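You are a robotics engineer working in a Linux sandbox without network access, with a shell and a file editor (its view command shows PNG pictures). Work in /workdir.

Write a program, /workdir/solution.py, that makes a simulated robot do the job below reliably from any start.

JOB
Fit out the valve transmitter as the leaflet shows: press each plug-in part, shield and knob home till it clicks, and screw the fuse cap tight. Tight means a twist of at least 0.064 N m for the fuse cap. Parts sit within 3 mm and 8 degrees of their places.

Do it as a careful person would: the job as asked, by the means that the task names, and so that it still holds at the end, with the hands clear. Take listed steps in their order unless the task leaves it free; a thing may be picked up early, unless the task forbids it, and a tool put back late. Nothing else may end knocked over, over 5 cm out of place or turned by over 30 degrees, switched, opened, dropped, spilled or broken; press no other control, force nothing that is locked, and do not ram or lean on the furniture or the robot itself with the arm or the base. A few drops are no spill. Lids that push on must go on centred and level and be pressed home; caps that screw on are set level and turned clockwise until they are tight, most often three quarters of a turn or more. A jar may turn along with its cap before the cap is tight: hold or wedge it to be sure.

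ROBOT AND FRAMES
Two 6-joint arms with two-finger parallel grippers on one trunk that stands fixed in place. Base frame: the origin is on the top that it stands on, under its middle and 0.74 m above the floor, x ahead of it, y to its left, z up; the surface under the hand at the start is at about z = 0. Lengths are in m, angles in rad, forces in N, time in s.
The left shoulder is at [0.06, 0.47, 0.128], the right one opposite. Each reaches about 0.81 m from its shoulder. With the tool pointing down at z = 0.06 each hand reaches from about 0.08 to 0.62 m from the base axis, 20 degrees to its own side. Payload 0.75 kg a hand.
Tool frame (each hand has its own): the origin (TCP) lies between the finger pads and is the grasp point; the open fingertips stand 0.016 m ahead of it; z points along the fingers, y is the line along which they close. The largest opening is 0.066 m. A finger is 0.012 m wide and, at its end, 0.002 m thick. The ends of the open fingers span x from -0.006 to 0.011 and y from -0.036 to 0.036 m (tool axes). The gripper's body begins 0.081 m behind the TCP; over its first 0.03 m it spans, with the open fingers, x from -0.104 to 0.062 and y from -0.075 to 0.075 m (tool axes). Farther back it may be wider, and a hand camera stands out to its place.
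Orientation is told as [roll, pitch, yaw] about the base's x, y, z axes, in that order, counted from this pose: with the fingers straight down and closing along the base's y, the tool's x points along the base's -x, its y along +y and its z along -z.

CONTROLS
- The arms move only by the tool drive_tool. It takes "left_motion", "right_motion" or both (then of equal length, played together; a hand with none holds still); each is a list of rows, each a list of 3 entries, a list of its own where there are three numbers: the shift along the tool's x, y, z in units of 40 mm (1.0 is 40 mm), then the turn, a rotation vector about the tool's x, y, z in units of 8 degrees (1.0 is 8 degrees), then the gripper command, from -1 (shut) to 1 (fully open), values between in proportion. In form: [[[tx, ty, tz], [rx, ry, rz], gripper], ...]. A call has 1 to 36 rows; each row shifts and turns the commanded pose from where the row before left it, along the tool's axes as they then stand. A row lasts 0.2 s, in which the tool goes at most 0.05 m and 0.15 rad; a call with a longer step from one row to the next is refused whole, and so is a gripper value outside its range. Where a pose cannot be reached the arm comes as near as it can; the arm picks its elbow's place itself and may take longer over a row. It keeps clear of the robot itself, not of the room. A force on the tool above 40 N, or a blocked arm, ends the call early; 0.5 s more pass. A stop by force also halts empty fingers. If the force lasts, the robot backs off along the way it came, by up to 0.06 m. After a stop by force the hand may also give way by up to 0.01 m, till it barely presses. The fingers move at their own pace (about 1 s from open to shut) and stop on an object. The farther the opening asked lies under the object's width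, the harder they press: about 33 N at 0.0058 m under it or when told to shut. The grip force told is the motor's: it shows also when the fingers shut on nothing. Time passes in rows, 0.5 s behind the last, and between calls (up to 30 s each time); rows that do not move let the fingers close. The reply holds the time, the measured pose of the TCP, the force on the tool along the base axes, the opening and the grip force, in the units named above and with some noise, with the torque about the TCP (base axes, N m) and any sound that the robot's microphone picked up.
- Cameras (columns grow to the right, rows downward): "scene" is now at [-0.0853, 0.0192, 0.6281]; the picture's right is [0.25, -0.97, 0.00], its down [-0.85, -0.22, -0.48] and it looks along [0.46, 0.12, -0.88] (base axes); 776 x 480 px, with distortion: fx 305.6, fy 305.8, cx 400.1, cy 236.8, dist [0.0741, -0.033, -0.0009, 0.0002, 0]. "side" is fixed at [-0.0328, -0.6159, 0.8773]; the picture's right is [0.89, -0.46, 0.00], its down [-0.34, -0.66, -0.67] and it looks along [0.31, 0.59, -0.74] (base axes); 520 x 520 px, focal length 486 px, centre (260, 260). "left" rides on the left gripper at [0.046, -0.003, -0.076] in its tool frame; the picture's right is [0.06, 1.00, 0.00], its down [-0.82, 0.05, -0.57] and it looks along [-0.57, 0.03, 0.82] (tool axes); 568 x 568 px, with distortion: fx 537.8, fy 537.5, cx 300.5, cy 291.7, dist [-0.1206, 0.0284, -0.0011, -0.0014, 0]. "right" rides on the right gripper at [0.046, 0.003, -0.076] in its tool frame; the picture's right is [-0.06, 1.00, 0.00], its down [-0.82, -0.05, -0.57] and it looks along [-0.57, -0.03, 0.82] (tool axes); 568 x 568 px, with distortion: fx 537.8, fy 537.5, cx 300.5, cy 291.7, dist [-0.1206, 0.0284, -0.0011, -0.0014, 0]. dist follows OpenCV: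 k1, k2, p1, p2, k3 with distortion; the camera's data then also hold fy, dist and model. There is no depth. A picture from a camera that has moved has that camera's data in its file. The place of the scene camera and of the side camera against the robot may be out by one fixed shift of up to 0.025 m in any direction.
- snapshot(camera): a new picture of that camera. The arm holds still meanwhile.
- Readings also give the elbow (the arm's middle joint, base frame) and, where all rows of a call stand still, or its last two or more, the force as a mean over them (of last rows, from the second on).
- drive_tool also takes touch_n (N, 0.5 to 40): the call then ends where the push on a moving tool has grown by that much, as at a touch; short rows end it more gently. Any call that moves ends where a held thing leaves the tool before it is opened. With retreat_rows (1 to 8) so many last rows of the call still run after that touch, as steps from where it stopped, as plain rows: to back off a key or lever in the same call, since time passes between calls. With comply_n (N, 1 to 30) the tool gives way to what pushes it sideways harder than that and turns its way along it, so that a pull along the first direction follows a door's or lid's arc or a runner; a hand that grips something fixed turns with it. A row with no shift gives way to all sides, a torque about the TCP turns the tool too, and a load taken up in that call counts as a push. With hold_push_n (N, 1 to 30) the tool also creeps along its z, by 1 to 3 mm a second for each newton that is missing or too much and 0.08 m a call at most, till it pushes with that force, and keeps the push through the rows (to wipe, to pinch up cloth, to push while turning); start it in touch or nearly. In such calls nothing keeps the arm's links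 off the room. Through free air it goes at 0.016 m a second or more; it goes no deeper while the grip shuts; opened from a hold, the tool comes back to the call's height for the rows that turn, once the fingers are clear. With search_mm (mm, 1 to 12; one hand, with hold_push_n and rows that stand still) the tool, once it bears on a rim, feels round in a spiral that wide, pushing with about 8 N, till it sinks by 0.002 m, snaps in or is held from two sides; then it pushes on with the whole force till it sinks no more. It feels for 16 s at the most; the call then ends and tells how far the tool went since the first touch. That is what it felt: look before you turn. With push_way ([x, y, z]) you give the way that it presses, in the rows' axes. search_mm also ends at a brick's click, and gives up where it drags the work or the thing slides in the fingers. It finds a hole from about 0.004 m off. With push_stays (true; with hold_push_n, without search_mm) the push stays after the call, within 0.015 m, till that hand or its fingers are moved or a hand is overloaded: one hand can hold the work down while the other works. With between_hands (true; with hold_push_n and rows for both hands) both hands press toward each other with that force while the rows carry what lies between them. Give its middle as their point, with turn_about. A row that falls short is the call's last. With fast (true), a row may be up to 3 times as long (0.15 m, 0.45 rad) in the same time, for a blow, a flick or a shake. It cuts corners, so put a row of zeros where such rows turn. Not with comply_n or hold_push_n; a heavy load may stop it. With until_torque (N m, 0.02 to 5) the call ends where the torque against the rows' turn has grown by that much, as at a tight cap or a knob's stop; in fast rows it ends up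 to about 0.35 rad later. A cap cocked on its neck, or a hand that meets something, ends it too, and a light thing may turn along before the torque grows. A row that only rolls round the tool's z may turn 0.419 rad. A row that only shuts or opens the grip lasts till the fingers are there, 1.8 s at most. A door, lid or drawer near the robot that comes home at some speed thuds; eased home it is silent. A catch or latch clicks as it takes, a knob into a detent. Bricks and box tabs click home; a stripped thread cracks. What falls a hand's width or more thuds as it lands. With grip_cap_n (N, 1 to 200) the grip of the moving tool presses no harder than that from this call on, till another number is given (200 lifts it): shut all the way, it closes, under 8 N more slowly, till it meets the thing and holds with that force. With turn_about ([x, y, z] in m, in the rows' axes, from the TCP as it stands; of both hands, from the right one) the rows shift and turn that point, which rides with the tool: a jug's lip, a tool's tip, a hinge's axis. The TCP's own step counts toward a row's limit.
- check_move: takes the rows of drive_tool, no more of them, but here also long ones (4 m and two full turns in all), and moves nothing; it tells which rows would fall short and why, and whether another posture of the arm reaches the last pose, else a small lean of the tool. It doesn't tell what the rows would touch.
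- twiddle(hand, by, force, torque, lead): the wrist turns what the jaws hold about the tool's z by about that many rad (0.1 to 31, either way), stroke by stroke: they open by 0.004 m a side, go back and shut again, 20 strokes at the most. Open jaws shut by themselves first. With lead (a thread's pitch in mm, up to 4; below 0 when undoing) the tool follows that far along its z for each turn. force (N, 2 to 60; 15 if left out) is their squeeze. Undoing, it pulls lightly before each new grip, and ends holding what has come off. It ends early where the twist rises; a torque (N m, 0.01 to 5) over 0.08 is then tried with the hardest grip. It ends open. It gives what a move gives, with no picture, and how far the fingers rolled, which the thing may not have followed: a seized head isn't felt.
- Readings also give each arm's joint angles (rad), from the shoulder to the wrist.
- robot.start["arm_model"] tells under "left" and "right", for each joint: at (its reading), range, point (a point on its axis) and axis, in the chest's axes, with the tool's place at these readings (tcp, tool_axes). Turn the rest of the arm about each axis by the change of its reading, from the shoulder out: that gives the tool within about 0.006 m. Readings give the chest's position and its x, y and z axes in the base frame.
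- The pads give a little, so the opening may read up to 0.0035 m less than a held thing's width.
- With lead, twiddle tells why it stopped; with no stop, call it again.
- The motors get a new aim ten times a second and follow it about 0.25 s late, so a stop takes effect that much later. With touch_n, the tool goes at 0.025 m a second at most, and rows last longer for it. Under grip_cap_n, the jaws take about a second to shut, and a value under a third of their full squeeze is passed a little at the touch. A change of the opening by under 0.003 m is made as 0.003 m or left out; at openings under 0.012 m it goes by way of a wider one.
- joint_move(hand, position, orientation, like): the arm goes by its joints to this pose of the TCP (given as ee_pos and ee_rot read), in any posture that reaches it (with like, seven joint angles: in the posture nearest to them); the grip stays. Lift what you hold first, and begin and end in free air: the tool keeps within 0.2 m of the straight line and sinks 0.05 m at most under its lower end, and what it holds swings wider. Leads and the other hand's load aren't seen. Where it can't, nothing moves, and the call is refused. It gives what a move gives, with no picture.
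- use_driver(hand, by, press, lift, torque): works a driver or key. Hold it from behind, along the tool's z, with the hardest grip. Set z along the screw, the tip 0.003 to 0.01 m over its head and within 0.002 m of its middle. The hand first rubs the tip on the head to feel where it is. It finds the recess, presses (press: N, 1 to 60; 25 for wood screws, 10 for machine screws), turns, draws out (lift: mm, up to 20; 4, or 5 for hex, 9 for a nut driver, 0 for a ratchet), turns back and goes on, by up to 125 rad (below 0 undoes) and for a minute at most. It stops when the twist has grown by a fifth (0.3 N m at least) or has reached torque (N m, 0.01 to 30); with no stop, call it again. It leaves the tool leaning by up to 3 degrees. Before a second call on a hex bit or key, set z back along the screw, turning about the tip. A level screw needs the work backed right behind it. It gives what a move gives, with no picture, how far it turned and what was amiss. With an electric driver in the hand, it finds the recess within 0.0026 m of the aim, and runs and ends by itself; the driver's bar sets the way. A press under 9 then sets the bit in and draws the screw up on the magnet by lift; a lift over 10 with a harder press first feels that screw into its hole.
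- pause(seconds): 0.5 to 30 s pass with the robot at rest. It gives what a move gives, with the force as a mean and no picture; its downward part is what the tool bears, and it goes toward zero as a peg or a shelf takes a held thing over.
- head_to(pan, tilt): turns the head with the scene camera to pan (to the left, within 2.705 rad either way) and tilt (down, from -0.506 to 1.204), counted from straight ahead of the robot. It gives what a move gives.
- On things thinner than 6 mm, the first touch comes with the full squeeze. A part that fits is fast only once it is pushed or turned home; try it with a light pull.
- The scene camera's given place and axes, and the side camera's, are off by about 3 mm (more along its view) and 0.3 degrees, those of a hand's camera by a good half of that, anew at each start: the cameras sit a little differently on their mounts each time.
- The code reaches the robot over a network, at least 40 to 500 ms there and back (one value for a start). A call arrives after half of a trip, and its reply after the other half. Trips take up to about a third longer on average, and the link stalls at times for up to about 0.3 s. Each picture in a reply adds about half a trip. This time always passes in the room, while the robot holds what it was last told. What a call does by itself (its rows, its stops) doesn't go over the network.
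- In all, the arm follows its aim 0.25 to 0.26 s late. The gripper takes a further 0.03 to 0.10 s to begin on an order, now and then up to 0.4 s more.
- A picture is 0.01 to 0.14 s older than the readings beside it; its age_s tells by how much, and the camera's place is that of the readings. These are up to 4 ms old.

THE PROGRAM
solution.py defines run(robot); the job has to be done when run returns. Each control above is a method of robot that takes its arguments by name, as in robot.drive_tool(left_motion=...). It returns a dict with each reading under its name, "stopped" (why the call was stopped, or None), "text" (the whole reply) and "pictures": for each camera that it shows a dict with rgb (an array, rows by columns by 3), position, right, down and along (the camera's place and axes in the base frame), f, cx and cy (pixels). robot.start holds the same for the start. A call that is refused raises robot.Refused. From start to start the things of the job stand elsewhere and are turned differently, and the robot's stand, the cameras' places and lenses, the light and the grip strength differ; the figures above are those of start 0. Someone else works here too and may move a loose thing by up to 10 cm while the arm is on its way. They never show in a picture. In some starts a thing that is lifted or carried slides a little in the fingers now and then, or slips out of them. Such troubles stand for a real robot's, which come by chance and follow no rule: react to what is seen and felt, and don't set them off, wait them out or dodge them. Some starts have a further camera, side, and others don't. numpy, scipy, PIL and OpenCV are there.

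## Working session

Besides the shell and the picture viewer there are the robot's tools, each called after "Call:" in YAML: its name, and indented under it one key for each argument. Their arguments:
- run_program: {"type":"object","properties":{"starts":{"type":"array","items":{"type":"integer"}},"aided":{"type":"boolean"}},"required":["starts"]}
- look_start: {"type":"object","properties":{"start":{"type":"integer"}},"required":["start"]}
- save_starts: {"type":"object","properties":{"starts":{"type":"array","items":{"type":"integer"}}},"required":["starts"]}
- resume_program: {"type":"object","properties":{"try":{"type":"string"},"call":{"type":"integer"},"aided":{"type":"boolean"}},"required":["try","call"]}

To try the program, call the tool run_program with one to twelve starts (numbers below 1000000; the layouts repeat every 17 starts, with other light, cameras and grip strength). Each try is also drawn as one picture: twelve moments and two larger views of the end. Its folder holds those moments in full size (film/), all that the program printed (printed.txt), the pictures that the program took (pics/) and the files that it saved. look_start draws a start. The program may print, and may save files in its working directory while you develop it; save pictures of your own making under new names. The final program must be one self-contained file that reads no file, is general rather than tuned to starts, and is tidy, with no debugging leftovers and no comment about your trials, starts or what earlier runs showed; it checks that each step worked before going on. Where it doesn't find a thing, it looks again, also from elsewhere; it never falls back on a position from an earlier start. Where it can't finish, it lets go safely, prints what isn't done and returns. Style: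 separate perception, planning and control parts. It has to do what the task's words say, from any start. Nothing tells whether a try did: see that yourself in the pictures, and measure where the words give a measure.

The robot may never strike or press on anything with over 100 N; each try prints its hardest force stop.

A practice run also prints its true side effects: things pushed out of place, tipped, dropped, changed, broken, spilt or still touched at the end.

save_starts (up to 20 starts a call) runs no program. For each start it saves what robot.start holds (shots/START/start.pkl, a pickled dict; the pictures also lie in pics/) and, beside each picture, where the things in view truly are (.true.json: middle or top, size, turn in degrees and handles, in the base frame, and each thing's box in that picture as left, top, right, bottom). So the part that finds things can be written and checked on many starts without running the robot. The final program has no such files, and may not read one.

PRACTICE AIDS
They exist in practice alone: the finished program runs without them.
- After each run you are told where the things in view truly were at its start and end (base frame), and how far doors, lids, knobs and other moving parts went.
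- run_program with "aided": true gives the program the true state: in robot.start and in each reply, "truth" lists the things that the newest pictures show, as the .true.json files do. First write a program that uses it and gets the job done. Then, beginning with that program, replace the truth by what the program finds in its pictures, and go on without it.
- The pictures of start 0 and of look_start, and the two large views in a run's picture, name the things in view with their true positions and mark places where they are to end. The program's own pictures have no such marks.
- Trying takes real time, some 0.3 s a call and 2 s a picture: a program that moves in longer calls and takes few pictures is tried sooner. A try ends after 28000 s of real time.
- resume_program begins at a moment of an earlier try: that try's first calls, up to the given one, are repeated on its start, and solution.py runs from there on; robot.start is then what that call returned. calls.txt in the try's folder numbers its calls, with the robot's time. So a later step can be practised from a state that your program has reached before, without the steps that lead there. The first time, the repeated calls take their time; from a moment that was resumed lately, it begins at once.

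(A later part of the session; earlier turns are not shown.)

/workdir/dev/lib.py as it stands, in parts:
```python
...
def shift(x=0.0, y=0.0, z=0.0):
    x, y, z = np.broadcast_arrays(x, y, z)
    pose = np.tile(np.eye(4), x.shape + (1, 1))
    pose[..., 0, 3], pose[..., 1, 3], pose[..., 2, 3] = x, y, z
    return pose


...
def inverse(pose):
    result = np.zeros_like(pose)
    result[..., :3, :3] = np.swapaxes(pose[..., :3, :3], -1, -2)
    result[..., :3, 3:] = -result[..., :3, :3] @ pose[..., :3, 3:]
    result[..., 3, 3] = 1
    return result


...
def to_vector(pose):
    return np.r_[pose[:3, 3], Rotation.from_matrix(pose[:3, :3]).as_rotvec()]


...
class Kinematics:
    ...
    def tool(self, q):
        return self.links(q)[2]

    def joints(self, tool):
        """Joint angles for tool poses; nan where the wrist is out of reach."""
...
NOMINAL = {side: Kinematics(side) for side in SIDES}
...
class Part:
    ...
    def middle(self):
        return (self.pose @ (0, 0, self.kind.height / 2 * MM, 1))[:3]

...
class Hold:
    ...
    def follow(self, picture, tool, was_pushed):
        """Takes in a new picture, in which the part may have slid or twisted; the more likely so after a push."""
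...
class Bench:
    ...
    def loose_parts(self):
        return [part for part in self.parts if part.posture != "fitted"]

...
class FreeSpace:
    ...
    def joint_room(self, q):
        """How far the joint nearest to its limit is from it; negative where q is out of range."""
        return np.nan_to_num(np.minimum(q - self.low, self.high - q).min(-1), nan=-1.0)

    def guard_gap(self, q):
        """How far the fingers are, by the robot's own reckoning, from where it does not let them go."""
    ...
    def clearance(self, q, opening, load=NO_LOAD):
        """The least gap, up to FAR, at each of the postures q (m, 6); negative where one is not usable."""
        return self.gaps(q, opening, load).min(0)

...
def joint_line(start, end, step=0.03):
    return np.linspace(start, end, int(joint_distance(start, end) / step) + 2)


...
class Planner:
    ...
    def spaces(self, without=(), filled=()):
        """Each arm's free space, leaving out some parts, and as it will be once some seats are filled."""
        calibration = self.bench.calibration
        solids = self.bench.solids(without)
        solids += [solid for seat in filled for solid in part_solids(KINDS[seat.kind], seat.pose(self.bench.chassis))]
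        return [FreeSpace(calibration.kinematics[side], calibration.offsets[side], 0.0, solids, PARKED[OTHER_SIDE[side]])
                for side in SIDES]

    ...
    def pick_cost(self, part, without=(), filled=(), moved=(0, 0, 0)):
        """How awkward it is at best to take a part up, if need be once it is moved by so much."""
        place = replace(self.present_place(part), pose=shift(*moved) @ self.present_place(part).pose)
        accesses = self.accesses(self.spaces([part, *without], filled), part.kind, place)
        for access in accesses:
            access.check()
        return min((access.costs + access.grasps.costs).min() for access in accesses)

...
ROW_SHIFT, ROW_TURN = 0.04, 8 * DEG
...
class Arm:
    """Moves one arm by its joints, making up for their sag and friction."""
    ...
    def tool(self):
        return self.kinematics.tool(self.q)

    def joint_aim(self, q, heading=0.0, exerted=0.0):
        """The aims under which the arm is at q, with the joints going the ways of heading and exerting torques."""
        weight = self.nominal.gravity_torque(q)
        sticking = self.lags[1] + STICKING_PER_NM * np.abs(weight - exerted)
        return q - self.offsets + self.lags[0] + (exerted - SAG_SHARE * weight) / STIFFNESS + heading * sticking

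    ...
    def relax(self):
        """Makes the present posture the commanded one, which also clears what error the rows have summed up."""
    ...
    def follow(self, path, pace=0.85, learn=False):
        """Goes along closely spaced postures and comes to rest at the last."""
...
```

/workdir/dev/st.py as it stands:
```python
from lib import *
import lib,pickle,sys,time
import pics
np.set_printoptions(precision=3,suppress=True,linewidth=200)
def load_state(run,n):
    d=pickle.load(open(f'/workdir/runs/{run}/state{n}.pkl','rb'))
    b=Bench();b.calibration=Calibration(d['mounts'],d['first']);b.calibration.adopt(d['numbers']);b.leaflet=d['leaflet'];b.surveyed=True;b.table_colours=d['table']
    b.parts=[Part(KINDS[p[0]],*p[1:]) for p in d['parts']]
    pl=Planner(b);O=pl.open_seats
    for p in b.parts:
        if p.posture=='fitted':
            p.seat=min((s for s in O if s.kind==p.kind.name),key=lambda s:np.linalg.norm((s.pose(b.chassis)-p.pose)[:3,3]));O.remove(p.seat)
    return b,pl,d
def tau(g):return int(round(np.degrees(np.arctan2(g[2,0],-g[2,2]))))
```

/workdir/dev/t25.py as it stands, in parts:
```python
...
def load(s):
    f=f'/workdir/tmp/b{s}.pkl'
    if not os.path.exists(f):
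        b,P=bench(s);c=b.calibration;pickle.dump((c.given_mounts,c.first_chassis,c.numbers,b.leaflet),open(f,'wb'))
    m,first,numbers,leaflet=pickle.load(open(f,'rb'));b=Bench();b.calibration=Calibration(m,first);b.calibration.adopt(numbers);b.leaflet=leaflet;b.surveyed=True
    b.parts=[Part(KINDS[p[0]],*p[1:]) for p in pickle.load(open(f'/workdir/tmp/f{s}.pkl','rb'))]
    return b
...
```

View /workdir/tmp/a.png

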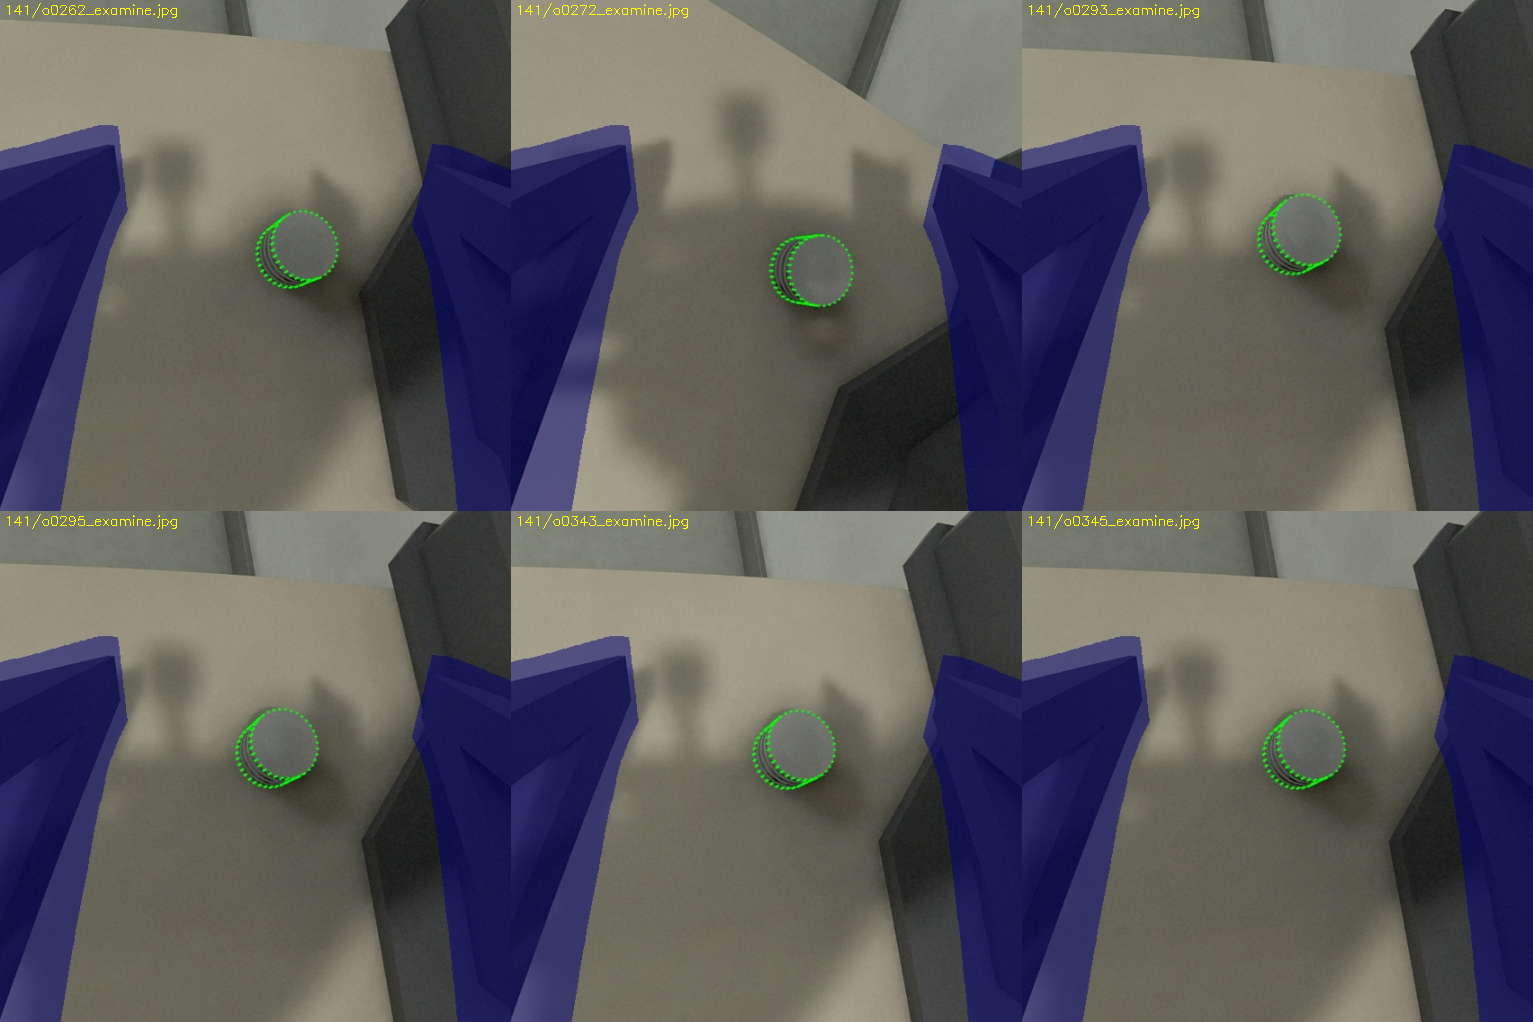

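```bash
cd /workdir && sed -n '255,345p' runs/047_start141/calls.txt | cut -c1-240 | grep -v snapshot | head -70; cat src/b_robot.py
```

```text
255 749.6 s drive_tool
256 750.6 s joint_move
257 752.9 s drive_tool
258 755.4 s drive_tool
259 758.7 s drive_tool
260 761.2 s drive_tool
261 765.5 s drive_tool
263 768.3 s drive_tool
265 804.7 s drive_tool
266 805.8 s joint_move
267 808.1 s drive_tool
268 810.5 s drive_tool
269 813.8 s drive_tool
270 816.4 s drive_tool
271 821.6 s drive_tool
273 824.4 s drive_tool
275 863.2 s drive_tool
276 865.1 s drive_tool
277 866.2 s joint_move
278 867.7 s drive_tool
279 868.9 s joint_move
280 870.0 s drive_tool
281 871.0 s joint_move
282 872.2 s drive_tool
283 873.3 s joint_move
284 874.3 s drive_tool
285 875.4 s joint_move
286 877.9 s drive_tool
287 887.0 s drive_tool
288 890.7 s drive_tool
290 893.7 s drive_tool
292 900.4 s drive_tool
294 903.2 s drive_tool
296 937.3 s drive_tool
297 938.4 s joint_move
298 939.6 s joint_move
299 940.7 s drive_tool
300 941.8 s joint_move
301 942.9 s joint_move
302 944.1 s drive_tool
303 945.2 s joint_move
304 946.4 s joint_move
305 977.5 s drive_tool
306 978.6 s joint_move
307 979.8 s joint_move
308 981.1 s drive_tool
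309 982.2 s joint_move
310 983.3 s joint_move
311 984.6 s drive_tool
312 985.7 s joint_move
313 987.0 s joint_move
314 1025.2 s drive_tool
315 1026.4 s drive_tool
316 1027.5 s joint_move
317 1028.7 s joint_move
318 1029.8 s drive_tool
319 1031.0 s joint_move
320 1032.1 s joint_move
321 1033.2 s drive_tool
322 1034.3 s joint_move
323 1035.4 s joint_move
324 1073.6 s drive_tool
325 1078.8 s drive_tool
326 1079.9 s joint_move
327 1081.5 s drive_tool
328 1082.6 s joint_move
329 1084.3 s drive_tool
330 1085.4 s drive_tool
331 1088.4 s drive_tool
332 1097.1 s drive_tool


# ======================================================================
# The robot: kinematics and outline
# ======================================================================

SIDES = ("left", "right")
OTHER_SIDE = {"left": "right", "right": "left"}
SHOULDER = {"left": np.array([0.06, 0.47, 0.128]), "right": np.array([0.06, -0.47, 0.128])}
JOINT_SIGN = {"left": np.array([-1.0, 1, 1, -1, 1, -1]), "right": np.ones(6)}
ELBOW = (0.05955, 0.0, 0.3)
FOREARM = 0.3
HAND = 0.1997
FULL_OPENING = 0.066
FINGERS_DOWN = np.diag([-1.0, 1.0, -1.0, 1.0])
# The wrist is only ever bent one way, so that no path crosses its straight posture.
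JOINT_RANGE = {
    "left": np.array([(-1.335, -1.3, 0.3, -3.0, 0.25, -3.0), (1.1, 1.18, 2.95, 3.0, 2.17, 3.0)]),
    "right": np.array([(-1.1, -1.3, 0.3, -3.0, 0.25, -3.0), (1.335, 1.18, 2.95, 3.0, 2.17, 3.0)])}


class Kinematics:
    """An arm's links; `seating` is how its base is shifted and tilted from where it should be."""

    def __init__(self, side, seating=np.eye(4)):
        self.side = side
        self.base = shift(*SHOULDER[side]) @ seating

    def links(self, q):
        """Poses of the upper arm, the forearm and the tool at joint angles q (..., 6)."""
        upper = self.base @ spin(Z, q[..., 0]) @ spin(Y, q[..., 1])
        fore = upper @ shift(*ELBOW) @ spin(Y, q[..., 2] - np.pi / 2)
        wrist = fore @ shift(x=FOREARM) @ spin(X, q[..., 3]) @ spin(Y, q[..., 4]) @ spin(X, q[..., 5])
        return upper, fore, wrist @ shift(x=HAND) @ spin(Y, np.pi / 2)

    def tool(self, q):
        return self.links(q)[2]

    def joints(self, tool):
        """Joint angles for tool poses; nan where the wrist is out of reach."""
        tool = inverse(self.base) @ tool
        wrist = tool[..., :3, 3] - HAND * tool[..., :3, Z]
        out = np.hypot(wrist[..., X], wrist[..., Y])
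        span = np.hypot(out, wrist[..., Z])
        upper, slant = np.hypot(ELBOW[X], ELBOW[Z]), np.arctan2(ELBOW[X], ELBOW[Z])
        with np.errstate(invalid="ignore", divide="ignore"):
            at_shoulder = np.arccos((upper ** 2 + span ** 2 - FOREARM ** 2) / (2 * upper * span))
            at_elbow = np.arccos((upper ** 2 + FOREARM ** 2 - span ** 2) / (2 * upper * FOREARM))
            waist = np.arctan2(wrist[..., Y], wrist[..., X])
            shoulder = np.pi / 2 - np.arctan2(wrist[..., Z], out) - at_shoulder - slant
            elbow = np.pi - at_elbow + slant
            rest = inverse(spin(Z, waist) @ spin(Y, shoulder + elbow - np.pi / 2)) @ tool @ spin(Y, -np.pi / 2)
            return np.stack([waist, shoulder, elbow, np.arctan2(rest[..., 1, 0], -rest[..., 2, 0]),
                             np.arccos(np.clip(rest[..., 0, 0], -1, 1)),
                             np.arctan2(rest[..., 0, 1], rest[..., 0, 2])], -1)

    def axes(self, q):
        """Direction of each joint's axis, and a point on it."""
        upper, fore, tool = self.links(q)
        wrist = (fore @ shift(x=FOREARM))[:3, 3]
        pitch = (fore @ spin(X, q[3]))[:3, Y]
        axes = np.array([self.base[:3, Z], upper[:3, Y], fore[:3, Y], fore[:3, X], pitch, tool[:3, Z]])
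        return axes, np.array([upper[:3, 3], upper[:3, 3], fore[:3, 3], wrist, wrist, wrist])

    def jacobian(self, q, point):
        """Shift of a point on the tool, and the tool's turn, per radian of each joint."""
        axes, origins = self.axes(q)
        return np.c_[np.cross(axes, point - origins), axes].T

    def gravity_torque(self, q):
        upper, fore, tool = self.links(q)
        axes, origins = self.axes(q)
        links = ((0.79, upper @ (0.02, 0, 0.2, 1), 2), (0.85, fore @ (0.2, 0, 0, 1), 3),
                 (0.75, tool @ (-0.008, 0, -0.105, 1), 6))
        torque = np.zeros(6)
        for mass, centre, carriers in links:
            moments = np.cross(centre[:3] - origins, -9.81 * mass * UP)
            torque[:carriers] += (moments * axes).sum(1)[:carriers]
        return torque


NOMINAL = {side: Kinematics(side) for side in SIDES}


def ball_row(start, end, count, radius):
    return np.c_[np.linspace(start, end, count), np.full(count, radius)]


# A finger's cross-sections in the tool frame (mm): z, least x, most x, thickness.
FINGER = np.array([(16, -6, 11, 2), (12, -6, 11.5, 3.8), (8, -6, 12, 5.5), (4, -6.5, 12.5, 7.3), (0, -7, 13, 9),
                   (-5, -9.5, 14, 11), (-11, -12, 15, 14), (-20, -17, 17, 18), (-30, -22, 22, 22),
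                   (-41, -28, 27, 26), (-55, -30, 30, 27), (-70, -30, 30, 27)]) * MM
# Balls (x, y, z, radius) that cover the links, with the clearance they are to keep.
UPPER_ARM_BALLS = ball_row((0, 0, 0.11), (0, 0, 0.29), 5, 0.052)
FOREARM_BALLS = np.r_[ball_row((0, 0, 0), (0.06, 0, 0), 2, 0.06), ball_row((0.11, 0, 0), (0.3, 0, 0), 6, 0.047)]
GRIPPER_BALLS = np.concatenate([
    ball_row((-0.014, -0.066, -0.087), (-0.014, 0.066, -0.087), 8, 0.019),
    ball_row((0.012, -0.066, -0.087), (0.012, 0.066, -0.087), 8, 0.019),
    ball_row((0.054, 0, -0.085), (0.03, 0, -0.1), 2, 0.02),
    ball_row((-0.093, -0.012, -0.106), (-0.093, 0.012, -0.106), 2, 0.022),
    ball_row((-0.082, 0, -0.124), (-0.05, 0, -0.122), 2, 0.034),
    ball_row((-0.01, 0, -0.12), (0, 0, -0.17), 3, 0.04)])


def finger_balls(opening):
    rows = []
    for z, least, most, thickness in FINGER:
        radius = thickness / 2
        for sign in (-1, 1):
            y = sign * (opening / 2 + radius)
            ends = (least + radius, y, min(z, 0.015)), (most - radius, y, min(z, 0.015))
            rows.append(ball_row(*ends, 3, radius))
    return np.concatenate(rows)


def base_solids(side):
    """An arm's eight-sided foot plate and its turntable."""
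    foot = shift(*SHOULDER[side][:2])
    plate = [Solid.box(foot @ spin(Z, k * np.pi / 4), (-0.1035, 0.1035), (-0.043, 0.043), (0, 0.013)) for k in range(4)]
    return plate + [Solid.post(foot, 0.093, 0, 0.18)]


def guard_solids(side):
    """The room round an arm's foot that the robot itself keeps the fingers out of, however wide they stand."""
    foot = shift(*SHOULDER[side][:2])
    return [Solid(foot @ shift(z=0.057), (0.037, 0.027, 0), padding=0.0745), Solid.post(foot, 0.086, 0.09, 0.17)]


GUARDED_BALLS = np.r_[finger_balls(0), finger_balls(FULL_OPENING), ball_row((0, -0.064, -0.1), (0, 0.064, -0.1), 2, 0.021)]
POLE_SOLIDS = [Solid.post(shift(), 0.06, 0, 0.05), Solid.post(shift(), 0.04, 0, 0.8)]
STAND_SOLIDS = POLE_SOLIDS + base_solids("left") + base_solids("right")
```

```bash
cd /workdir && cat src/o_grasps.py
```

```text
# ======================================================================
# Planning: how to hold a part
# ======================================================================

FINGER_CORNERS = np.array([(x, 0, z) for z, least, most, _ in FINGER for x in (least, most)])
LEAST_GAP = 0.0008
LEAST_RISE = 0.036
# How a fingertip may be set beside a part, least and most: its height as a share of the part's, the gap between them,
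# how far it is off the line of the push, and the tool's turn, roll and tilt.
TOUCH_RANGE = np.array([(0.3, 0.002, -0.3, -np.pi, -0.7, -1.0), (0.85, 0.008, 0.3, np.pi, 0.7, 1.0)])


def pad_points(step=0.001, border=0.0015):
    """Points on the part of a finger's face that can be relied on to hold."""
    heights = np.arange(FINGER[0, 0] - border, -0.012, -step)
    least, most = (np.interp(-heights, -FINGER[:, 0], FINGER[:, column]) for column in (1, 2))
    return np.array([(x, 0, z) for z, a, b in zip(heights, least, most) for x in np.arange(a + border, b - border, step)])


PAD = pad_points()


@dataclass
class Grasps:
    """Ways to hold a kind of part: tool poses in its frame, the width held and how badly each one holds."""
    poses: np.ndarray
    widths: np.ndarray
    costs: np.ndarray
    press_costs: np.ndarray     # how badly it suits pressing the part home


def hold_costs(kind, across, poses):
    """How badly the pads hold in each tool pose, and how far they are off the axis; across is the half width there."""
    bottom, top, _ = HOLDS[kind.name]
    pads = move_points(poses, PAD) / MM
    touch = (np.abs(pads[..., X]) < (1.0 if kind.is_round else across - 1)) & (pads[..., Z] > bottom) & (pads[..., Z] < top)
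    count = touch.sum(1) + 1e-9
    centre = (pads * touch[..., None]).sum(1) / count[:, None]
    lever = (np.linalg.norm(pads - centre[:, None], axis=2) * touch).sum(1) / count
    costs = 6 / np.clip(lever, 0.1, 4.5) + 0.02 * np.abs(centre[:, Z] - 0.6 * kind.height)
    return np.where(lever > 1.2, costs, np.inf), np.abs(centre[:, X])


@functools.cache
def grasps_of(name):
    """For each tilt of the tool and each height on the part, the best hold, and the best that spares a table under it."""
    kind, rows = KINDS[name], []
    heights = np.arange(-12, kind.height + 14, max(2.5, kind.height / 10))
    x, z = np.meshgrid(np.arange(-18, 18.1), heights)
    for way, width in enumerate(HOLDS[name][2][:1 if kind.half[X] == kind.half[Y] else 2]):
        for tilt in np.arange(-145, 146, 5) * DEG:
            poses = shift(x.ravel() * MM, 0, z.ravel() * MM) @ spin(Y, tilt) @ FINGERS_DOWN
            costs, off_axis = hold_costs(kind, kind.half[way], poses)
            for ledge in part_solids(kind, np.eye(4))[1:]:
                costs[ledge.distance(move_points(poses, FINGER_CORNERS + (0, width / 2 * MM, 0))).min(1) < 0.004] = np.inf
            merits = (costs + 0.25 * off_axis).reshape(x.shape)
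            beyond = (-np.sign(tilt + 1e-9) * move_points(poses, FINGER_CORNERS)[..., X] / MM).max(1)
            sparing = np.where(beyond.reshape(x.shape) < kind.half[way] - 1.5, merits, np.inf)
            chosen = {row * x.shape[1] + table[row].argmin() for table in (merits, sparing)
                      for row in range(len(heights)) if table[row].min() < 5.5}
            rows += [(spin(Z, way * np.pi / 2) @ poses[i], width * MM, costs[i] + 0.1 * off_axis[i],
                      0.15 * off_axis[i] + 0.3 * (tilt / (60 * DEG)) ** 2) for i in sorted(chosen)]
    return Grasps(*(np.array(column) for column in zip(*rows)))


def fingertip_poses():
    """Tool poses, tilted by various amounts, with the lowest edge of the fingertips at the origin; and the tilts."""
    tilts = np.arange(-50, 51, 10) * DEG
    poses = spin(Y, tilts) @ FINGERS_DOWN
    tips = np.array([(0, 0, FINGER[0, 0]), (FINGER[0, 2], 0, FINGER[0, 0])])
    touching = np.where(tilts[:, None] == 0, tips.mean(0), tips[move_points(poses, tips)[..., Z].argmin(1)])
    return poses @ shift(*-touching.T), tilts


def presses_of(kind):
    """Ways to set the fingertips on top of a part in its seat."""
    height, opening = PRESSES[kind.name]
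    poses, tilts = fingertip_poses()
    return Grasps(shift(z=height * MM) @ poses, np.full(len(tilts), opening * MM), 2 * tilts ** 2, 2 * tilts ** 2)


def touches_of(part, run, choices, aside):
    """Tool poses with a fingertip beside a part that is to be pushed; aside is which open finger it is, 0 for shut ones."""
    height, gap, askew, turn, roll, tilt = choices.T
    ways = spin(Z, askew)[:, :3, :3] @ unit(run)
    spots = part.middle * (1, 1, 0) + 2 * part.middle[Z] * height[:, None] * UP - 0.08 * ways
    for _ in range(8):
        spots += ways * (np.min([solid.distance(spots) for solid in part.solids()], axis=0) - gap)[:, None]
    tip = shift(FINGER[0, 1:3].mean(), aside * (FULL_OPENING + FINGER[0, 3]) / 2, FINGER[0, 0])
    return shift(*spots.T) @ spin(Z, turn) @ spin(X, roll) @ spin(Y, tilt) @ FINGERS_DOWN @ inverse(tip)


def setback_costs(side, tools, setbacks):
    """What speaks against tool poses that are like those at which something went wrong."""
    unlike = [np.linalg.norm((tools - tool)[:, :3] * (3, 3, 3, 25), axis=(1, 2)) for its_side, tool in setbacks if its_side == side]
    return 5 * np.exp(-np.square(unlike)).sum(0)


def like_turns(kind, finely=False):
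    """The turns about its axis that leave a part looking the same."""
    count = (48 if finely else 24) if kind.is_round else 4 if kind.half[X] == kind.half[Y] else 2
    return spin(Z, np.arange(count) * 2 * np.pi / count)


@dataclass(eq=False)
class Place:
    """Somewhere that a part is, or may be put."""
    pose: np.ndarray
    posture: str
    lift: float = 0.0           # how far the part has to rise to be free
    lowest: float = -1.0        # the least height on the part that the fingers may reach down to
    cost: float = 0.0
    slant: float = 0.1          # how far from level the fingers may close
    seat: Seat = None


@dataclass
class Stance:
    """An arm at a part: the part's pose, turned about its axis to suit, and how to come and go."""
    pose: np.ndarray
    opening: float
    rise: float
    way: np.ndarray     # the shift for each unit of height: straight up, unless that leads too near the arm's foot

    def raised(self, tool, height=None):
        return shift(*self.way * (self.rise if height is None else height)) @ tool


class Access:
    """For each grasp, what it costs one arm to be at a part in some place; hopeful until `check` is called."""

    def __init__(self, space, kind, place, grasps, setbacks=()):
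        self.space, self.grasps, self.checked = space, grasps, False
        self.turned = place.pose @ like_turns(kind, place.posture == "lying")
        closing, pointing = (grasps.poses[:, :3, axis] @ self.turned[:, Z, :3].T for axis in (Y, Z))
        corners = move_points(grasps.poses, FINGER_CORNERS)
        usable = (np.abs(closing) < place.slant) & (pointing < 0.05) & (corners[..., Z].min(1) > place.lowest)[:, None]
        self.grasp, self.turn = np.nonzero(usable)
        tools = self.turned[self.turn] @ grasps.poses[self.grasp]
        top = max(solid.pose[Z, 3] + solid.extent[Z] for solid in part_solids(kind, place.pose))
        tips = move_points(tools, FINGER_CORNERS[:6])[..., Z].min(1, initial=np.inf)
        self.rises = np.maximum(top - tips + 0.012, max(place.lift + 0.016, LEAST_RISE))
        outward, level = (tools[:, :3, 3] - SHOULDER[space.side]) * (1, 1, 0), unit(np.cross(tools[:, :3, Y], UP))
        lean = np.clip((0.17 - np.linalg.norm(outward, axis=1)) / 0.05, 0, 0.8) * (level * unit(outward)).sum(1)
        self.ways = UP + lean[:, None] * level
        self.q = space.kinematics.joints(tools)
        above = space.kinematics.joints(shift(*self.ways.T * self.rises) @ tools)
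        room = np.minimum(space.joint_room(self.q), space.joint_room(above))
        if lean.any():
            room = np.minimum(room, 12 * np.minimum(space.guard_gap(above), space.guard_gap((self.q + above) / 2)))
        q = np.nan_to_num(self.q, nan=1.0)
        costs = 0.1 / np.maximum(room, 1e-3) + 8 * closing[usable] ** 2 + 0.15 * q[:, 3] ** 2 + 0.03 * q[:, 5] ** 2
        costs += 0.3 / np.maximum(q[:, 2] - 0.2, 0.05) ** 2 + setback_costs(space.side, tools, setbacks)
        self.choices = np.where(room > 0.025, costs, np.inf)
        self.openings = np.zeros(len(costs))
        self.costs = self.least(self.choices + 0.6)

    def least(self, choices):
        costs = np.full(len(self.grasps.costs), np.inf)
        np.minimum.at(costs, self.grasp, choices)
        return costs

    def check(self, wanted=None):
        """Takes in how near the hand comes to other things; grasps that are not wanted are given up."""
        left = np.isfinite(self.choices) & (True if wanted is None else wanted[self.grasp])
        tightness = np.full(len(left), np.inf)
        widths = self.grasps.widths[self.grasp]
        for width, (spare, penalty) in itertools.product(np.unique(widths), ((0.016, 0), (0.008, 1), (0.005, 3))):
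            index = np.flatnonzero(left & (widths == width))
            gap, tip_gap = self.space.gaps(self.q[index], width + spare)
            cost = np.where((gap > LEAST_GAP) & (tip_gap > LEAST_GAP), penalty + 0.008 / np.maximum(gap, 1e-4), np.inf)
            self.openings[index[cost < tightness[index]]] = width + spare
            tightness[index] = np.minimum(tightness[index], cost)
            left[index] = (cost > penalty + 2.5) & (gap > -0.006) & (tip_gap > -0.003)
        self.choices = self.choices + tightness
        self.costs, self.checked = self.least(self.choices), True

    def stance(self, grasp):
        best = np.where(self.grasp == grasp, self.choices, np.inf).argmin()
        return Stance(self.turned[self.turn[best]], self.openings[best], self.rises[best], self.ways[best])
```

```bash
cd /workdir && export OMP_NUM_THREADS=1 OPENBLAS_NUM_THREADS=1 && cat > dev/t80.py <<'E'
from st import *
b,pl,d=load_state('047_start141',4)
p=[p for p in b.loose_parts() if p.kind.name=='cooler'][0]
print(p.middle,p.kind.half,p.kind.height, b.calibration.offsets['left'])
for q in b.loose_parts():
    if np.linalg.norm((q.middle-p.middle)[:2])<.25:print(q.kind.name,q.middle)
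ys=np.arange(.36,.26,-.012);xs=np.arange(-.04,.11,.015)
print('     ',(xs*1e3).round())
for y in ys:
    print(round(y*1e3),np.array([pl.pick_cost(p,moved=(x-p.middle[0],y-p.middle[1],0)) for x in xs]).round(1),flush=True)
E
cd dev && time python t80.py
```

```text
[0.017 0.346 0.009] (13, 13) 18.2 [ 0.007  0.001  0.    -0.027  0.011 -0.073]
cooler [0.017 0.346 0.009]
      [-40. -25. -10.   5.  20.  35.  50.  65.  80.  95.]
360 [inf inf inf inf inf inf inf inf inf 7.4]
348 [inf inf inf inf inf inf inf 6.8 6.  4.5]
336 [inf inf inf inf 6.4 4.5 4.  3.5 3.5 3.2]
324 [inf 8.4 5.  4.7 4.4 4.3 3.2 3.  2.8 2.6]
312 [inf 9.3 5.1 3.7 3.4 2.9 2.7 2.7 2.7 2.5]
300 [5.8 4.4 3.6 3.4 3.  2.7 2.7 2.7 2.6 2.4]
288 [7.  4.6 3.5 3.1 2.8 2.6 2.5 2.5 2.4 2.3]
276 [4.6 3.8 3.4 3.1 2.8 2.7 2.6 2.5 2.4 2.2]
264 [4.4 3.7 3.3 2.9 2.7 2.6 2.5 2.4 2.3 2.3]
real	3m22.313s
user	2m47.227s
sys	0m34.332s
```

```bash
cd /workdir && cat src/r_arm.py; cat dev/build.py; ls dev/x*.py; sed -n 1,60p src/t_crew.py
```

```text
# ======================================================================
# Control: one arm
# ======================================================================

ROW_SHIFT, ROW_TURN = 0.04, 8 * DEG
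MAX_ROWS = 36
LEAST_SHIFT = 0.00013       # a row that shifts by less is not carried out
# For each joint: torque to the radian, its lag at rest and through friction, and how far these vary between arms.
STIFFNESS = np.array([170.0, 265.0, 250.0, 68.0, 120.0, 18.0])
LAGS = np.array([(0, -3.1, 4.9, 0, 0, 0), (2.6, 8.4, 6.2, 1.8, 3.0, 3.2)]) * 1e-3
LAG_SPREAD = np.array([(1, 1.3, 2.2, 1.5, 1.5, 0.7), (0.6, 1.3, 1.2, 0.9, 0.8, 0.5)]) * 1e-3
STICKING_PER_NM = np.array([0, 1.58, 0.36, 2.0, 0, 0]) * 1e-3
SAG_SHARE = 0.73
STRAIGHT_ELBOW = 0.4


class Arm:
    """Moves one arm by its joints, making up for their sag and friction."""

    def __init__(self, robot, side):
        self.robot, self.side = robot, side
        self.nominal = self.kinematics = NOMINAL[side]
        self.offsets = np.zeros(6)
        self.lags, self.lag_doubt = LAGS.copy(), np.diag(LAG_SPREAD.ravel() ** 2)
        self.clicks = 0         # latches heard to take, less those heard to let go
        self.place_of_pop = np.zeros(3)
        self.note(robot.start)
        self.aim = self.read_pose
        self.grip = 1.0

    def note(self, reply):
        """Takes in the readings of a reply."""
        self.reply = reply
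        turn = Rotation.from_euler("xyz", reply[self.side + "_ee_rot"]).as_matrix()
        self.read_pose = make_pose(turn, reply[self.side + "_ee_pos"]) @ FINGERS_DOWN
        angles = np.delete(reply[self.side + "_joint angles"], 2) * JOINT_SIGN[self.side]
        # The pose is read more finely than the angles, but says little about an arm that is nearly straight.
        self.read_q = self.nominal.joints(self.read_pose) if angles[2] > STRAIGHT_ELBOW else angles
        self.opening = reply[self.side + "_opening"]
        self.listen(reply)

    def listen(self, reply):
        sounds = re.findall(r"\w+", str(reply.get("heard") or ""))
        self.clicks += sounds.count("snap") - sounds.count("pop")
        if "pop" in sounds:
            self.place_of_pop = self.tool[:3, 3]
        trace("HEARD", sounds)

    @property
    def q(self):
        return self.read_q + self.offsets

    @property
    def tool(self):
        return self.kinematics.tool(self.q)

    def joint_aim(self, q, heading=0.0, exerted=0.0):
        """The aims under which the arm is at q, with the joints going the ways of heading and exerting torques."""
        weight = self.nominal.gravity_torque(q)
        sticking = self.lags[1] + STICKING_PER_NM * np.abs(weight - exerted)
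        return q - self.offsets + self.lags[0] + (exerted - SAG_SHARE * weight) / STIFFNESS + heading * sticking

    def learn_lags(self, aim, heading):
        """Refines the lags from where a slow, free move has left the joints."""
        effect = np.c_[np.eye(6), np.diag(heading)]
        wobble = 0.004 * np.linalg.inv(self.kinematics.jacobian(self.q, self.tool[:3, 3]))[:, 3:]
        noise = wobble @ wobble.T + np.diag(0.0018 ** 2 + (2 * LAGS[1] * (heading == 0)) ** 2)
        surprise = aim - self.joint_aim(self.q, heading)
        weight = np.linalg.inv(effect @ self.lag_doubt @ effect.T + noise)
        if surprise @ weight @ surprise < 60:
            gain = self.lag_doubt @ effect.T @ weight
            self.lags += (gain @ surprise).reshape(2, 6)
            self.lag_doubt += 0.02 * np.diag(LAG_SPREAD.ravel() ** 2) - gain @ effect @ self.lag_doubt

    def relax(self):
        """Makes the present posture the commanded one, which also clears what error the rows have summed up."""
        q = self.joint_aim(self.q)
        aim = self.nominal.tool(q)
        angles = Rotation.from_matrix((aim @ FINGERS_DOWN)[:3, :3]).as_euler("xyz")
        try:
            self.note(self.robot.joint_move(hand=self.side, position=aim[:3, 3].tolist(), orientation=angles.tolist(),
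                                            like=np.insert(q * JOINT_SIGN[self.side], 2, 0).tolist()))
            self.aim = aim
        except self.robot.Refused as refusal:
            trace("   relax refused", refusal)
            self.aim = self.read_pose

    def send(self, aims):
        """Plays joint aims, a row each unless the step is too long. Returns why the robot stopped early, or None."""
        poses, rows = [self.aim], []
        for pose in self.nominal.tool(np.array(aims)):
            start, whole = poses[-1], to_vector(inverse(poses[-1]) @ pose)
            count = int(max(np.linalg.norm(whole[:3]) / 0.048, np.linalg.norm(whole[3:]) / 0.146)) + 1
            if np.linalg.norm(whole[:3]) < LEAST_SHIFT:
                pose[:3, 3] = start[:3, 3]
            poses += [blend(start, pose, (k + 1) / count) for k in range(count)]
        for before, after in zip(poses, poses[1:]):
            step = to_vector(inverse(before) @ after)
            rows.append([(step[:3] / ROW_SHIFT).tolist(), (step[3:] / ROW_TURN).tolist(), self.grip])
        for first in range(0, len(rows), MAX_ROWS):
            try:
                self.note(self.robot.drive_tool(**{self.side + "_motion": rows[first:first + MAX_ROWS]}))
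                reason = self.reply["stopped"] or ("out of reach" if "out of reach" in self.reply["text"] else None)
            except self.robot.Refused as refusal:
                reason = str(refusal)
            if reason:
                trace("   STOPPED", reason)
                self.relax()
                return reason
            self.aim = poses[min(first + MAX_ROWS, len(rows))]
        return None

    def paced(self, path, pace):
        """The postures of a path at which the rows end, easing in and out."""
        poses = self.nominal.tool(path)
        steps = inverse(poses[:-1]) @ poses[1:]
        turns = Rotation.from_matrix(steps[:, :3, :3]).magnitude()
        effort = np.max([np.linalg.norm(steps[:, :3, 3], axis=1) / ROW_SHIFT, turns / ROW_TURN * 1.1,
                         np.abs(np.diff(path, axis=0)).max(1) / 0.17], axis=0)
        done = np.r_[0, np.cumsum(effort + 1e-9)] / pace
        rows = int(np.ceil(done[-1])) + 2
        ease = np.minimum(np.minimum(np.arange(rows) + 1, rows - np.arange(rows)) / 2, 1)
        marks = np.cumsum(ease) / ease.sum() * done[-1]
        return np.array([np.interp(marks, done, column) for column in path.T]).T

    def follow(self, path, pace=0.85, learn=False):
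        """Goes along closely spaced postures and comes to rest at the last."""
        postures = self.paced(np.array(path), pace)
        moves = np.diff(np.r_[[self.q], postures], axis=0)
        heading, aims = np.zeros(6), []
        for q, move in zip(postures, moves):
            heading = np.where(np.abs(move) > 1e-4, np.sign(move), heading)
            aims.append(self.joint_aim(q, heading))
        stopped = self.send(aims + [aims[-1], self.joint_aim(postures[-1])])
        if learn and not stopped:
            self.learn_lags(aims[-1], heading)
        return stopped

    def go_straight(self, tool, pace=0.4, learn=False):
        path = straight_line(self.kinematics, self.tool, tool)
        if np.isnan(path).any():
            return "out of reach"
        return self.follow(path, pace, learn)

    def miss(self, tool, point):
        """How far a point on the tool, given in its frame, is from where it would be at that tool pose; and the turn."""
        error = to_vector(shift(*-point) @ inverse(tool) @ self.tool @ shift(*point))
        return np.r_[tool[:3, :3] @ error[:3], tool[:3, :3] @ error[3:]]

    def settle(self, tool, point=np.zeros(3), tolerance=0.001, tries=5):
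        """Nudges the joints until a point on the tool is in place; says whether it got there."""
        goal = self.kinematics.joints(tool)
        for attempt in range(tries + 1):
            miss = self.miss(tool, point)
            trace("   settle", miss * 1e3, (self.q - goal) * 1e3)
            if np.linalg.norm(miss * (1, 1, 0.3, 0.03, 0.03, 0.015)) < tolerance * (1 + 0.1 * attempt):
                return True
            if attempt == tries or np.isnan(goal).any():
                return False
            error = goal - self.q
            heading = np.where(np.abs(error) > np.maximum(0.0011, 0.25 * LAGS[1]), np.sign(error), 0)
            rest, aim = self.joint_aim(goal), self.joint_aim(goal, heading)
            if not self.send([aim, aim, aim, rest]):
                self.learn_lags(aim, heading)
        return False

    def set_grip(self, opening, **options):
        """Opens or closes the fingers; an opening of 0 grips."""
        self.grip = float(np.clip(2 * opening / FULL_OPENING - 1, -1, 1))
        self.note(self.robot.drive_tool(**{self.side + "_motion": [[[0.0] * 3, [0.0] * 3, self.grip]]}, **options))

    def open_to(self, opening):
        if abs(self.opening - opening) > 0.0015 or self.grip == -1:
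            self.set_grip(opening)

    def blend_to(self, aim, rows):
        start = self.nominal.joints(self.aim)
        rows = max(rows, int(np.abs(aim - start).sum() / 0.12) + 1)
        return self.send(list(np.linspace(start, aim, rows + 1)[1:]) + [aim])

    def push(self, tool, point, force, rolling=False):
        """Bears down with a force at a point of the base frame, going towards a tool pose."""
        q = self.kinematics.joints(tool)
        if np.isnan(q).any():
            return "out of reach"
        jacobian = self.kinematics.jacobian(q, point)
        heading = np.clip(np.linalg.solve(jacobian, np.r_[-UP, 0, 0, -rolling]) / 0.3, -1, 1)
        return self.blend_to(self.joint_aim(q, heading, -force * jacobian[Z]), 2)

    def ease_off(self):
        self.blend_to(self.joint_aim(self.q), 3)
import glob,sys,ast
TRACE='''

import time as _time
_OUT=[]
def trace(*a):
    if not _OUT:_OUT.append(open("out.txt","a"))
    with np.printoptions(precision=1,suppress=True,linewidth=250):print(*[round(float(x),3) if isinstance(x,(float,np.floating)) else x for x in a],file=_OUT[0],flush=True)
'''
def source():
    return ''.join(open(f).read() for f in sorted(glob.glob('/workdir/src/[a-z]_*.py')))
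def strip(s):
    lines=s.split('\n');drop=set()
    for n in ast.walk(ast.parse(s)):
        if isinstance(n,ast.Expr) and isinstance(n.value,ast.Call) and getattr(n.value.func,'id','')=='trace':drop|=set(range(n.lineno-1,n.end_lineno))
    return '\n'.join(l for i,l in enumerate(lines) if i not in drop)
if __name__=='__main__':
    s=source()
    open('/workdir/dev/lib.py','w').write(s+'\n\nVERBOSE=[]\ndef trace(*a):\n    if VERBOSE:\n        with np.printoptions(precision=1,suppress=True,linewidth=250):print(*[round(float(x),3) if isinstance(x,(float,np.floating)) else x for x in a])\n')
    if len(sys.argv)>1:
        open('/workdir/solution.py','w').write(strip(s) if sys.argv[1]=='final' else s+TRACE+'\n\n'+open(sys.argv[1]).read())
dev/x1.py
dev/x10.py
dev/x11.py
dev/x12.py
dev/x13.py
dev/x14.py
dev/x15.py
dev/x2.py
dev/x3.py
dev/x4.py
dev/x5.py
dev/x6.py
dev/x7.py
dev/x8.py
dev/x9.py


# ======================================================================
# Control: moving about and looking
# ======================================================================

TRAVEL_HEIGHT = 0.026


class Trouble(Exception):
    """A step did not work out."""


MISHAPS = (Trouble, ValueError)     # the second where the readings leave a computation without an answer


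class Crew:
    """Both arms, with their cameras, at the bench."""

    def __init__(self, robot):
        self.robot = robot
        self.bench = Bench()
        self.arms = {side: Arm(robot, side) for side in SIDES}
        self.last_pictures = {}

    def space(self, side, without=(), height=None, other_q=None):
        """An arm's free space; unless told otherwise it keeps above whatever may lie on the table unseen."""
        arm, other = self.arms[side], self.arms[OTHER_SIDE[side]]
        if height is None:
            height = TRAVEL_HEIGHT if self.bench.surveyed else UNKNOWN_HEIGHT
        return FreeSpace(arm.kinematics, arm.offsets, height, self.bench.solids(without), other.q if other_q is None else other_q)

    def travel(self, side, goal, load=NO_LOAD, without=()):
        arm = self.arms[side]
        opening = arm.opening
        if np.isnan(goal).any():
            raise Trouble("the %s arm does not reach" % side)
        for _ in range(3):
            space = self.space(side, without)
            start = np.clip(arm.q, space.low + 0.002, space.high - 0.002)
            corners = PathFinder(space, start, goal, arm.opening, load).find()
            if corners is None:
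                raise Trouble("no free way for the %s arm" % side)
            stopped = arm.follow(np.concatenate([joint_line(a, b) for a, b in zip(corners, corners[1:])]))
            trace("travel", side, len(corners), stopped, (arm.q - goal) * 1e3)
            if len(load) and arm.opening < opening - 0.004:
                raise Trouble("the %s hand has lost its load" % side)
            if not stopped and np.abs(arm.q - goal).max() < 0.04:
                return
            arm.relax()
        raise Trouble("the %s arm does not get through" % side)

    def park(self, side):
        if joint_distance(self.arms[side].q, PARKED[side]) > 0.15:
            self.travel(side, PARKED[side])

    def snap(self, side):
        arm, reply = self.arms[side], self.robot.snapshot(camera=side)
        arm.listen(reply)
        picture = Picture(reply["pictures"][side], side, arm.read_q, arm.opening)
```

```bash
cd /workdir && cat dev/x15.py | head -60; export OMP_NUM_THREADS=1 OPENBLAS_NUM_THREADS=1; cat > dev/t81.py <<'E'
from st import *
b,pl,d=load_state('047_start141',4)
p=[p for p in b.loose_parts() if p.kind.name=='cooler'][0]
T=[[[-7.8,72.1,-68.8,1.9],[81.3,44.6,37.5,33.1],[57.7,-53,-62.1,3.5]],
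[[4.5,-63.5,-77.1,.4],[-70.7,-56.6,42.5,32.6],[-70.6,52.6,-47.4,3.6]],
[[48.9,-40.9,-77,-2.5],[-23.1,-91.2,33.9,31.4],[-84.1,1.2,-54,2.3]],
[[-2,62.9,-77.7,-3],[78.1,49.4,38.1,32.9],[62.4,-60,-50.1,3.5]],
[[-28.6,59.8,-74.9,-2.5],[65.4,69.2,30.4,32.1],[70,-40.3,-58.9,3.3]],
[[15.7,-60.8,-77.8,-2.6],[-63.1,-66.8,39.5,32.6],[-76,42.9,-48.8,3.2]],
[[53.2,-33,-78,-2.3],[-11.5,-94.1,32,31.2],[-83.9,-8.1,-53.9,2.1]]]
sp=pl.spaces([p])[0];out=[]
for t in T:
    M=np.eye(4);M[:3]=np.array(t)/100;M[:3,:3]=Rotation.from_matrix(M[:3,:3]).as_matrix()
    for h in (.03,.012,0):
        q=sp.kinematics.joints(shift(z=h)@M)
        print(h,q,(sp.guard_gap(q[None])*1e3).round(1),(sp.clearance(q[None],.066)*1e3).round(1),sp.joint_room(q).round(3), q[0]-sp.offsets[0])
        out.append(q-sp.offsets)
    print()
print(np.array(out).round(4).tolist(),file=open('/workdir/tmp/qs.txt','w'))
E
cd dev && python t81.py
```

```text
_sv=Job.survey;_fo=Job.fit_one;_ch=Handling.check_hold;_D=Counter();MOST_MOVES=8;MOST_SEARCHES=0
def _survey(j):
    _sv(j);A=list(j.planner.open_seats);j.planner.open_seats[:]=[A[i] for i in (14,15,17,5,11)]
Job.survey=_survey;Planner.put_aside=lambda s,part:s.route(part,next(x for x in leaflet_steps() if x.kind==part.kind.name),s.resting_places(part),[])
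def _fit(j,name):
    try:return _fo(j,name)
    except Trouble as t:
        _trace('GIVE UP',t);p=Part(KINDS[name],np.eye(4),'fitted',seat=j.planner.open_seats[0]);j.bench.last_seen.clear();return p
Job.fit_one=_fit
def _check(h,was_pushed=False):
    n=h.kind.name;at=h.arm.tool[:3,3];h.k=getattr(h,'k',0)+1
    drop=(h.k==1 and h.part.posture=='racked') if 'crystal' in n else (h.k==2 and h.move.place.seat)
    if drop and not _D[n]:
        _D[n]+=1;_trace('DROP',n,h.held_pose[:3,3]*1e3);h.arm.set_grip(h.move.width+0.006);h.arm.set_grip(0)
    return _ch(h,was_pushed)
Handling.check_hold=_check
_tr=trace
def trace(*a):
    if a[0]=='PIC' and a[1] in('askew','examine') and a[2]:
        t=_truth(KINDS[_N[1]],a[3][0][1]);_trace('   TRUE',a[1],t and t[0]*1e3,t and t[1:],np.degrees(np.arccos(a[3][0][1][2,2])))
    if a[0]=='search' and _T[0]:
        T=_T[0];T=T['things'] if isinstance(T,dict) else T;_trace('search',a[1:4],[(t['centre'],t.get('tilt')) for t in T if _N[1] and _N[1] in t['name']]);return
    _tr(*a)
0.03 [-1.15  -0.007  2.51  -0.499  1.448  0.366] [10.2] [10.2] 0.177 -1.157827939115477
0.012 [-1.15   0.059  2.524 -0.505  1.378  0.405] [10.4] [10.4] 0.177 -1.1577430847942407
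0 [-1.15   0.106  2.531 -0.51   1.331  0.432] [11.8] [3.8] 0.177 -1.1576864728428875

0.03 [-1.169  0.131  2.479 -0.575  1.518 -2.824] [12.1] [5.1] 0.159 -1.1763975206195678
0.012 [-1.169  0.199  2.485 -0.578  1.455 -2.784] [11.9] [5.1] 0.159 -1.176325361668976
0 [-1.169  0.247  2.486 -0.582  1.415 -2.757] [13.5] [2.9] 0.159 -1.176277221571498

0.03 [-1.275  0.097  2.532 -0.708  1.372  2.762] [11.4] [10.1] 0.053 -1.2820917825075449
0.012 [-1.275  0.17   2.539 -0.72   1.312  2.816] [8.9] [8.9] 0.053 -1.282063224568823
0 [-1.275  0.22   2.54  -0.73   1.273  2.851] [8.7] [3.5] 0.053 -1.282044171403904

0.03 [-1.281  0.064  2.556 -0.697  1.433  0.382] [10.1] [10.1] 0.046 -1.2888881851775813
0.012 [-1.281  0.138  2.564 -0.706  1.37   0.436] [10.8] [10.8] 0.046 -1.2888619230717342
0 [-1.281  0.189  2.566 -0.714  1.33   0.472] [13.1] [0.9] 0.046 -1.2888444011954088

0.03 [-1.275 -0.016  2.57  -0.696  1.365  0.062] [8.4] [8.4] 0.053 -1.2822377761177257
0.012 [-1.275  0.057  2.583 -0.709  1.3    0.119] [6.9] [6.9] 0.053 -1.2822074145116529
0 [-1.275  0.107  2.588 -0.72   1.258  0.158] [7.8] [3.5] 0.053 -1.2821871569682592

0.03 [-1.271  0.101  2.535 -0.684  1.442 -2.991] [6.9] [4.7] 0.056 -1.278664254171326
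0.012 [-1.271  0.174  2.541 -0.692  1.38  -2.94 ] [6.4] [4.7] 0.056 -1.2786340525966522
0 [-1.271  0.225  2.542 -0.699  1.341 -2.906] [7.9] [1.5] 0.056 -1.278613902803356

0.03 [-1.257  0.105  2.535 -0.716  1.363  2.657] [12.7] [10.1] 0.071 -1.2640800246280066
0.012 [-1.257  0.178  2.541 -0.729  1.304  2.711] [10.1] [10.1] 0.071 -1.2640431364770583
0 [-1.257  0.229  2.542 -0.739  1.265  2.747] [9.7] [0.8] 0.071 -1.264018525577245
```

```bash
cd /workdir && grep -l check_move dev/*.py; ls -d runs/036* runs/038*; cat dev/x14.py | head -70; head -c 1500 runs/038*/printed.txt
```

```text
dev/x10.py
dev/x13.py
dev/x14.py
dev/x2.py
dev/x5.py
runs/036_start31
runs/038_start39
runs/038_start48
import pickle
def run(robot):
    side='left';arm=Arm(robot,side);K=NOMINAL[side];rng=np.random.default_rng(int(abs(robot.start['left_ee_pos'][0])*1e4))
    arm.relax()
    q0=np.array([-0.6,-0.05,2.0,0,1.3,0]);arm.follow(joint_line(arm.q,q0));arm.relax()
    sp=FreeSpace(K,np.zeros(6),0.0,[],PARKED['right']);out=[]
    while len(out)<1100:
        n=4000;r=rng.uniform(0.10,0.20,n);b=rng.uniform(-2.1,0.3,n);z=rng.uniform(0.008,0.09,n)
        T=shift(0.06+r*np.cos(b),0.47+r*np.sin(b),z)@spin(Z,rng.uniform(-np.pi,np.pi,n))@spin(X,rng.uniform(-.7,.7,n))@spin(Y,rng.uniform(-1.1,1.1,n))@FINGERS_DOWN
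        Q=K.joints(T);ok=(sp.joint_room(Q)>0.03)&(np.abs(Q[:,5])<2.6);T,Q=T[ok],Q[ok]
        G=sp.guard_gap(Q);gg=sp.guard_gap;sp.guard_gap=lambda q:np.full(len(q),.04);C=sp.clearance(Q,0.02);del sp.guard_gap
        pick=(C>-0.003)&(G>-0.007)&((G<0.009)|(C<0.006)&(rng.random(len(C))<.15))
        for t,q,g,c in zip(T[pick],Q[pick],G[pick],C[pick]):
            step=to_vector(inverse(arm.aim)@t)
            R=robot.check_move(left_motion=[[(step[:3]/ROW_SHIFT).tolist(),(step[3:]/ROW_TURN).tolist(),1.0]])
            out.append((q,c,g,R['text']))
            if len(out)>=1100:break
    pickle.dump(out,open('q.pkl','wb'))
==> runs/038_start39/printed.txt <==

==> runs/038_start48/printed.txt <==
```

```bash
cd /workdir && python - <<'E'
import pickle,collections,re
for r in ('038_start39','038_start48'):
    o=pickle.load(open(f'runs/{r}/q.pkl','rb'))
    c=collections.Counter(re.sub(r'[-\d.]+','#',t[3])[:420] for t in o)
    for k,v in c.most_common(8):print(v,k);print()
    break
E
cat > dev/x16.py <<'E'
import pickle
def run(robot):
    side='left';arm=Arm(robot,side);K=NOMINAL[side]
    Q=np.array(eval(open('/workdir/tmp/qs.txt').read()))
    arm.relax()
    for k in range(0,21,3):
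        T=K.tool(Q[k]);up=K.joints(shift(0.03,-0.05,0.05)@T)
        arm.follow(joint_line(arm.q,up));arm.relax()
        for q in Q[k:k+3]:
            step=to_vector(inverse(arm.aim)@K.tool(arm.joint_aim(q)))
            R=robot.check_move(left_motion=[[(step[:3]/ROW_SHIFT).tolist(),(step[3:]/ROW_TURN).tolist(),1.0]])
            print(k//3,q.round(2),R['text'][:330].replace('\n',' '))
E
python dev/build.py dev/x16.py
```

```text
773 every row is in reach

280 left hand would fall short: row # (row #: the arm would meet the robot's body; short by # m and # rad; no clear posture reaches the last pose from here; it does with the tool turned by [#, #, #] rad about the base axes)

28 left hand would fall short: row # (row #: the arm would meet the robot's body; short by # m and # rad; no clear posture reaches the last pose from here)

14 left hand would fall short: row # (row #: joint # at its end (# is at the shoulder); short by # m and # rad; another posture of the arm reaches the last pose)

4 left hand would fall short: row # (row #: the arm would meet the robot's body; short by # m and # rad; another posture of the arm reaches the last pose)

1 left hand would fall short: row # (row #: joint # at its end (# is at the shoulder); short by # m and # rad; no clear posture reaches the last pose from here; it does with the tool turned by [#, #, #] rad about the base axes)
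```

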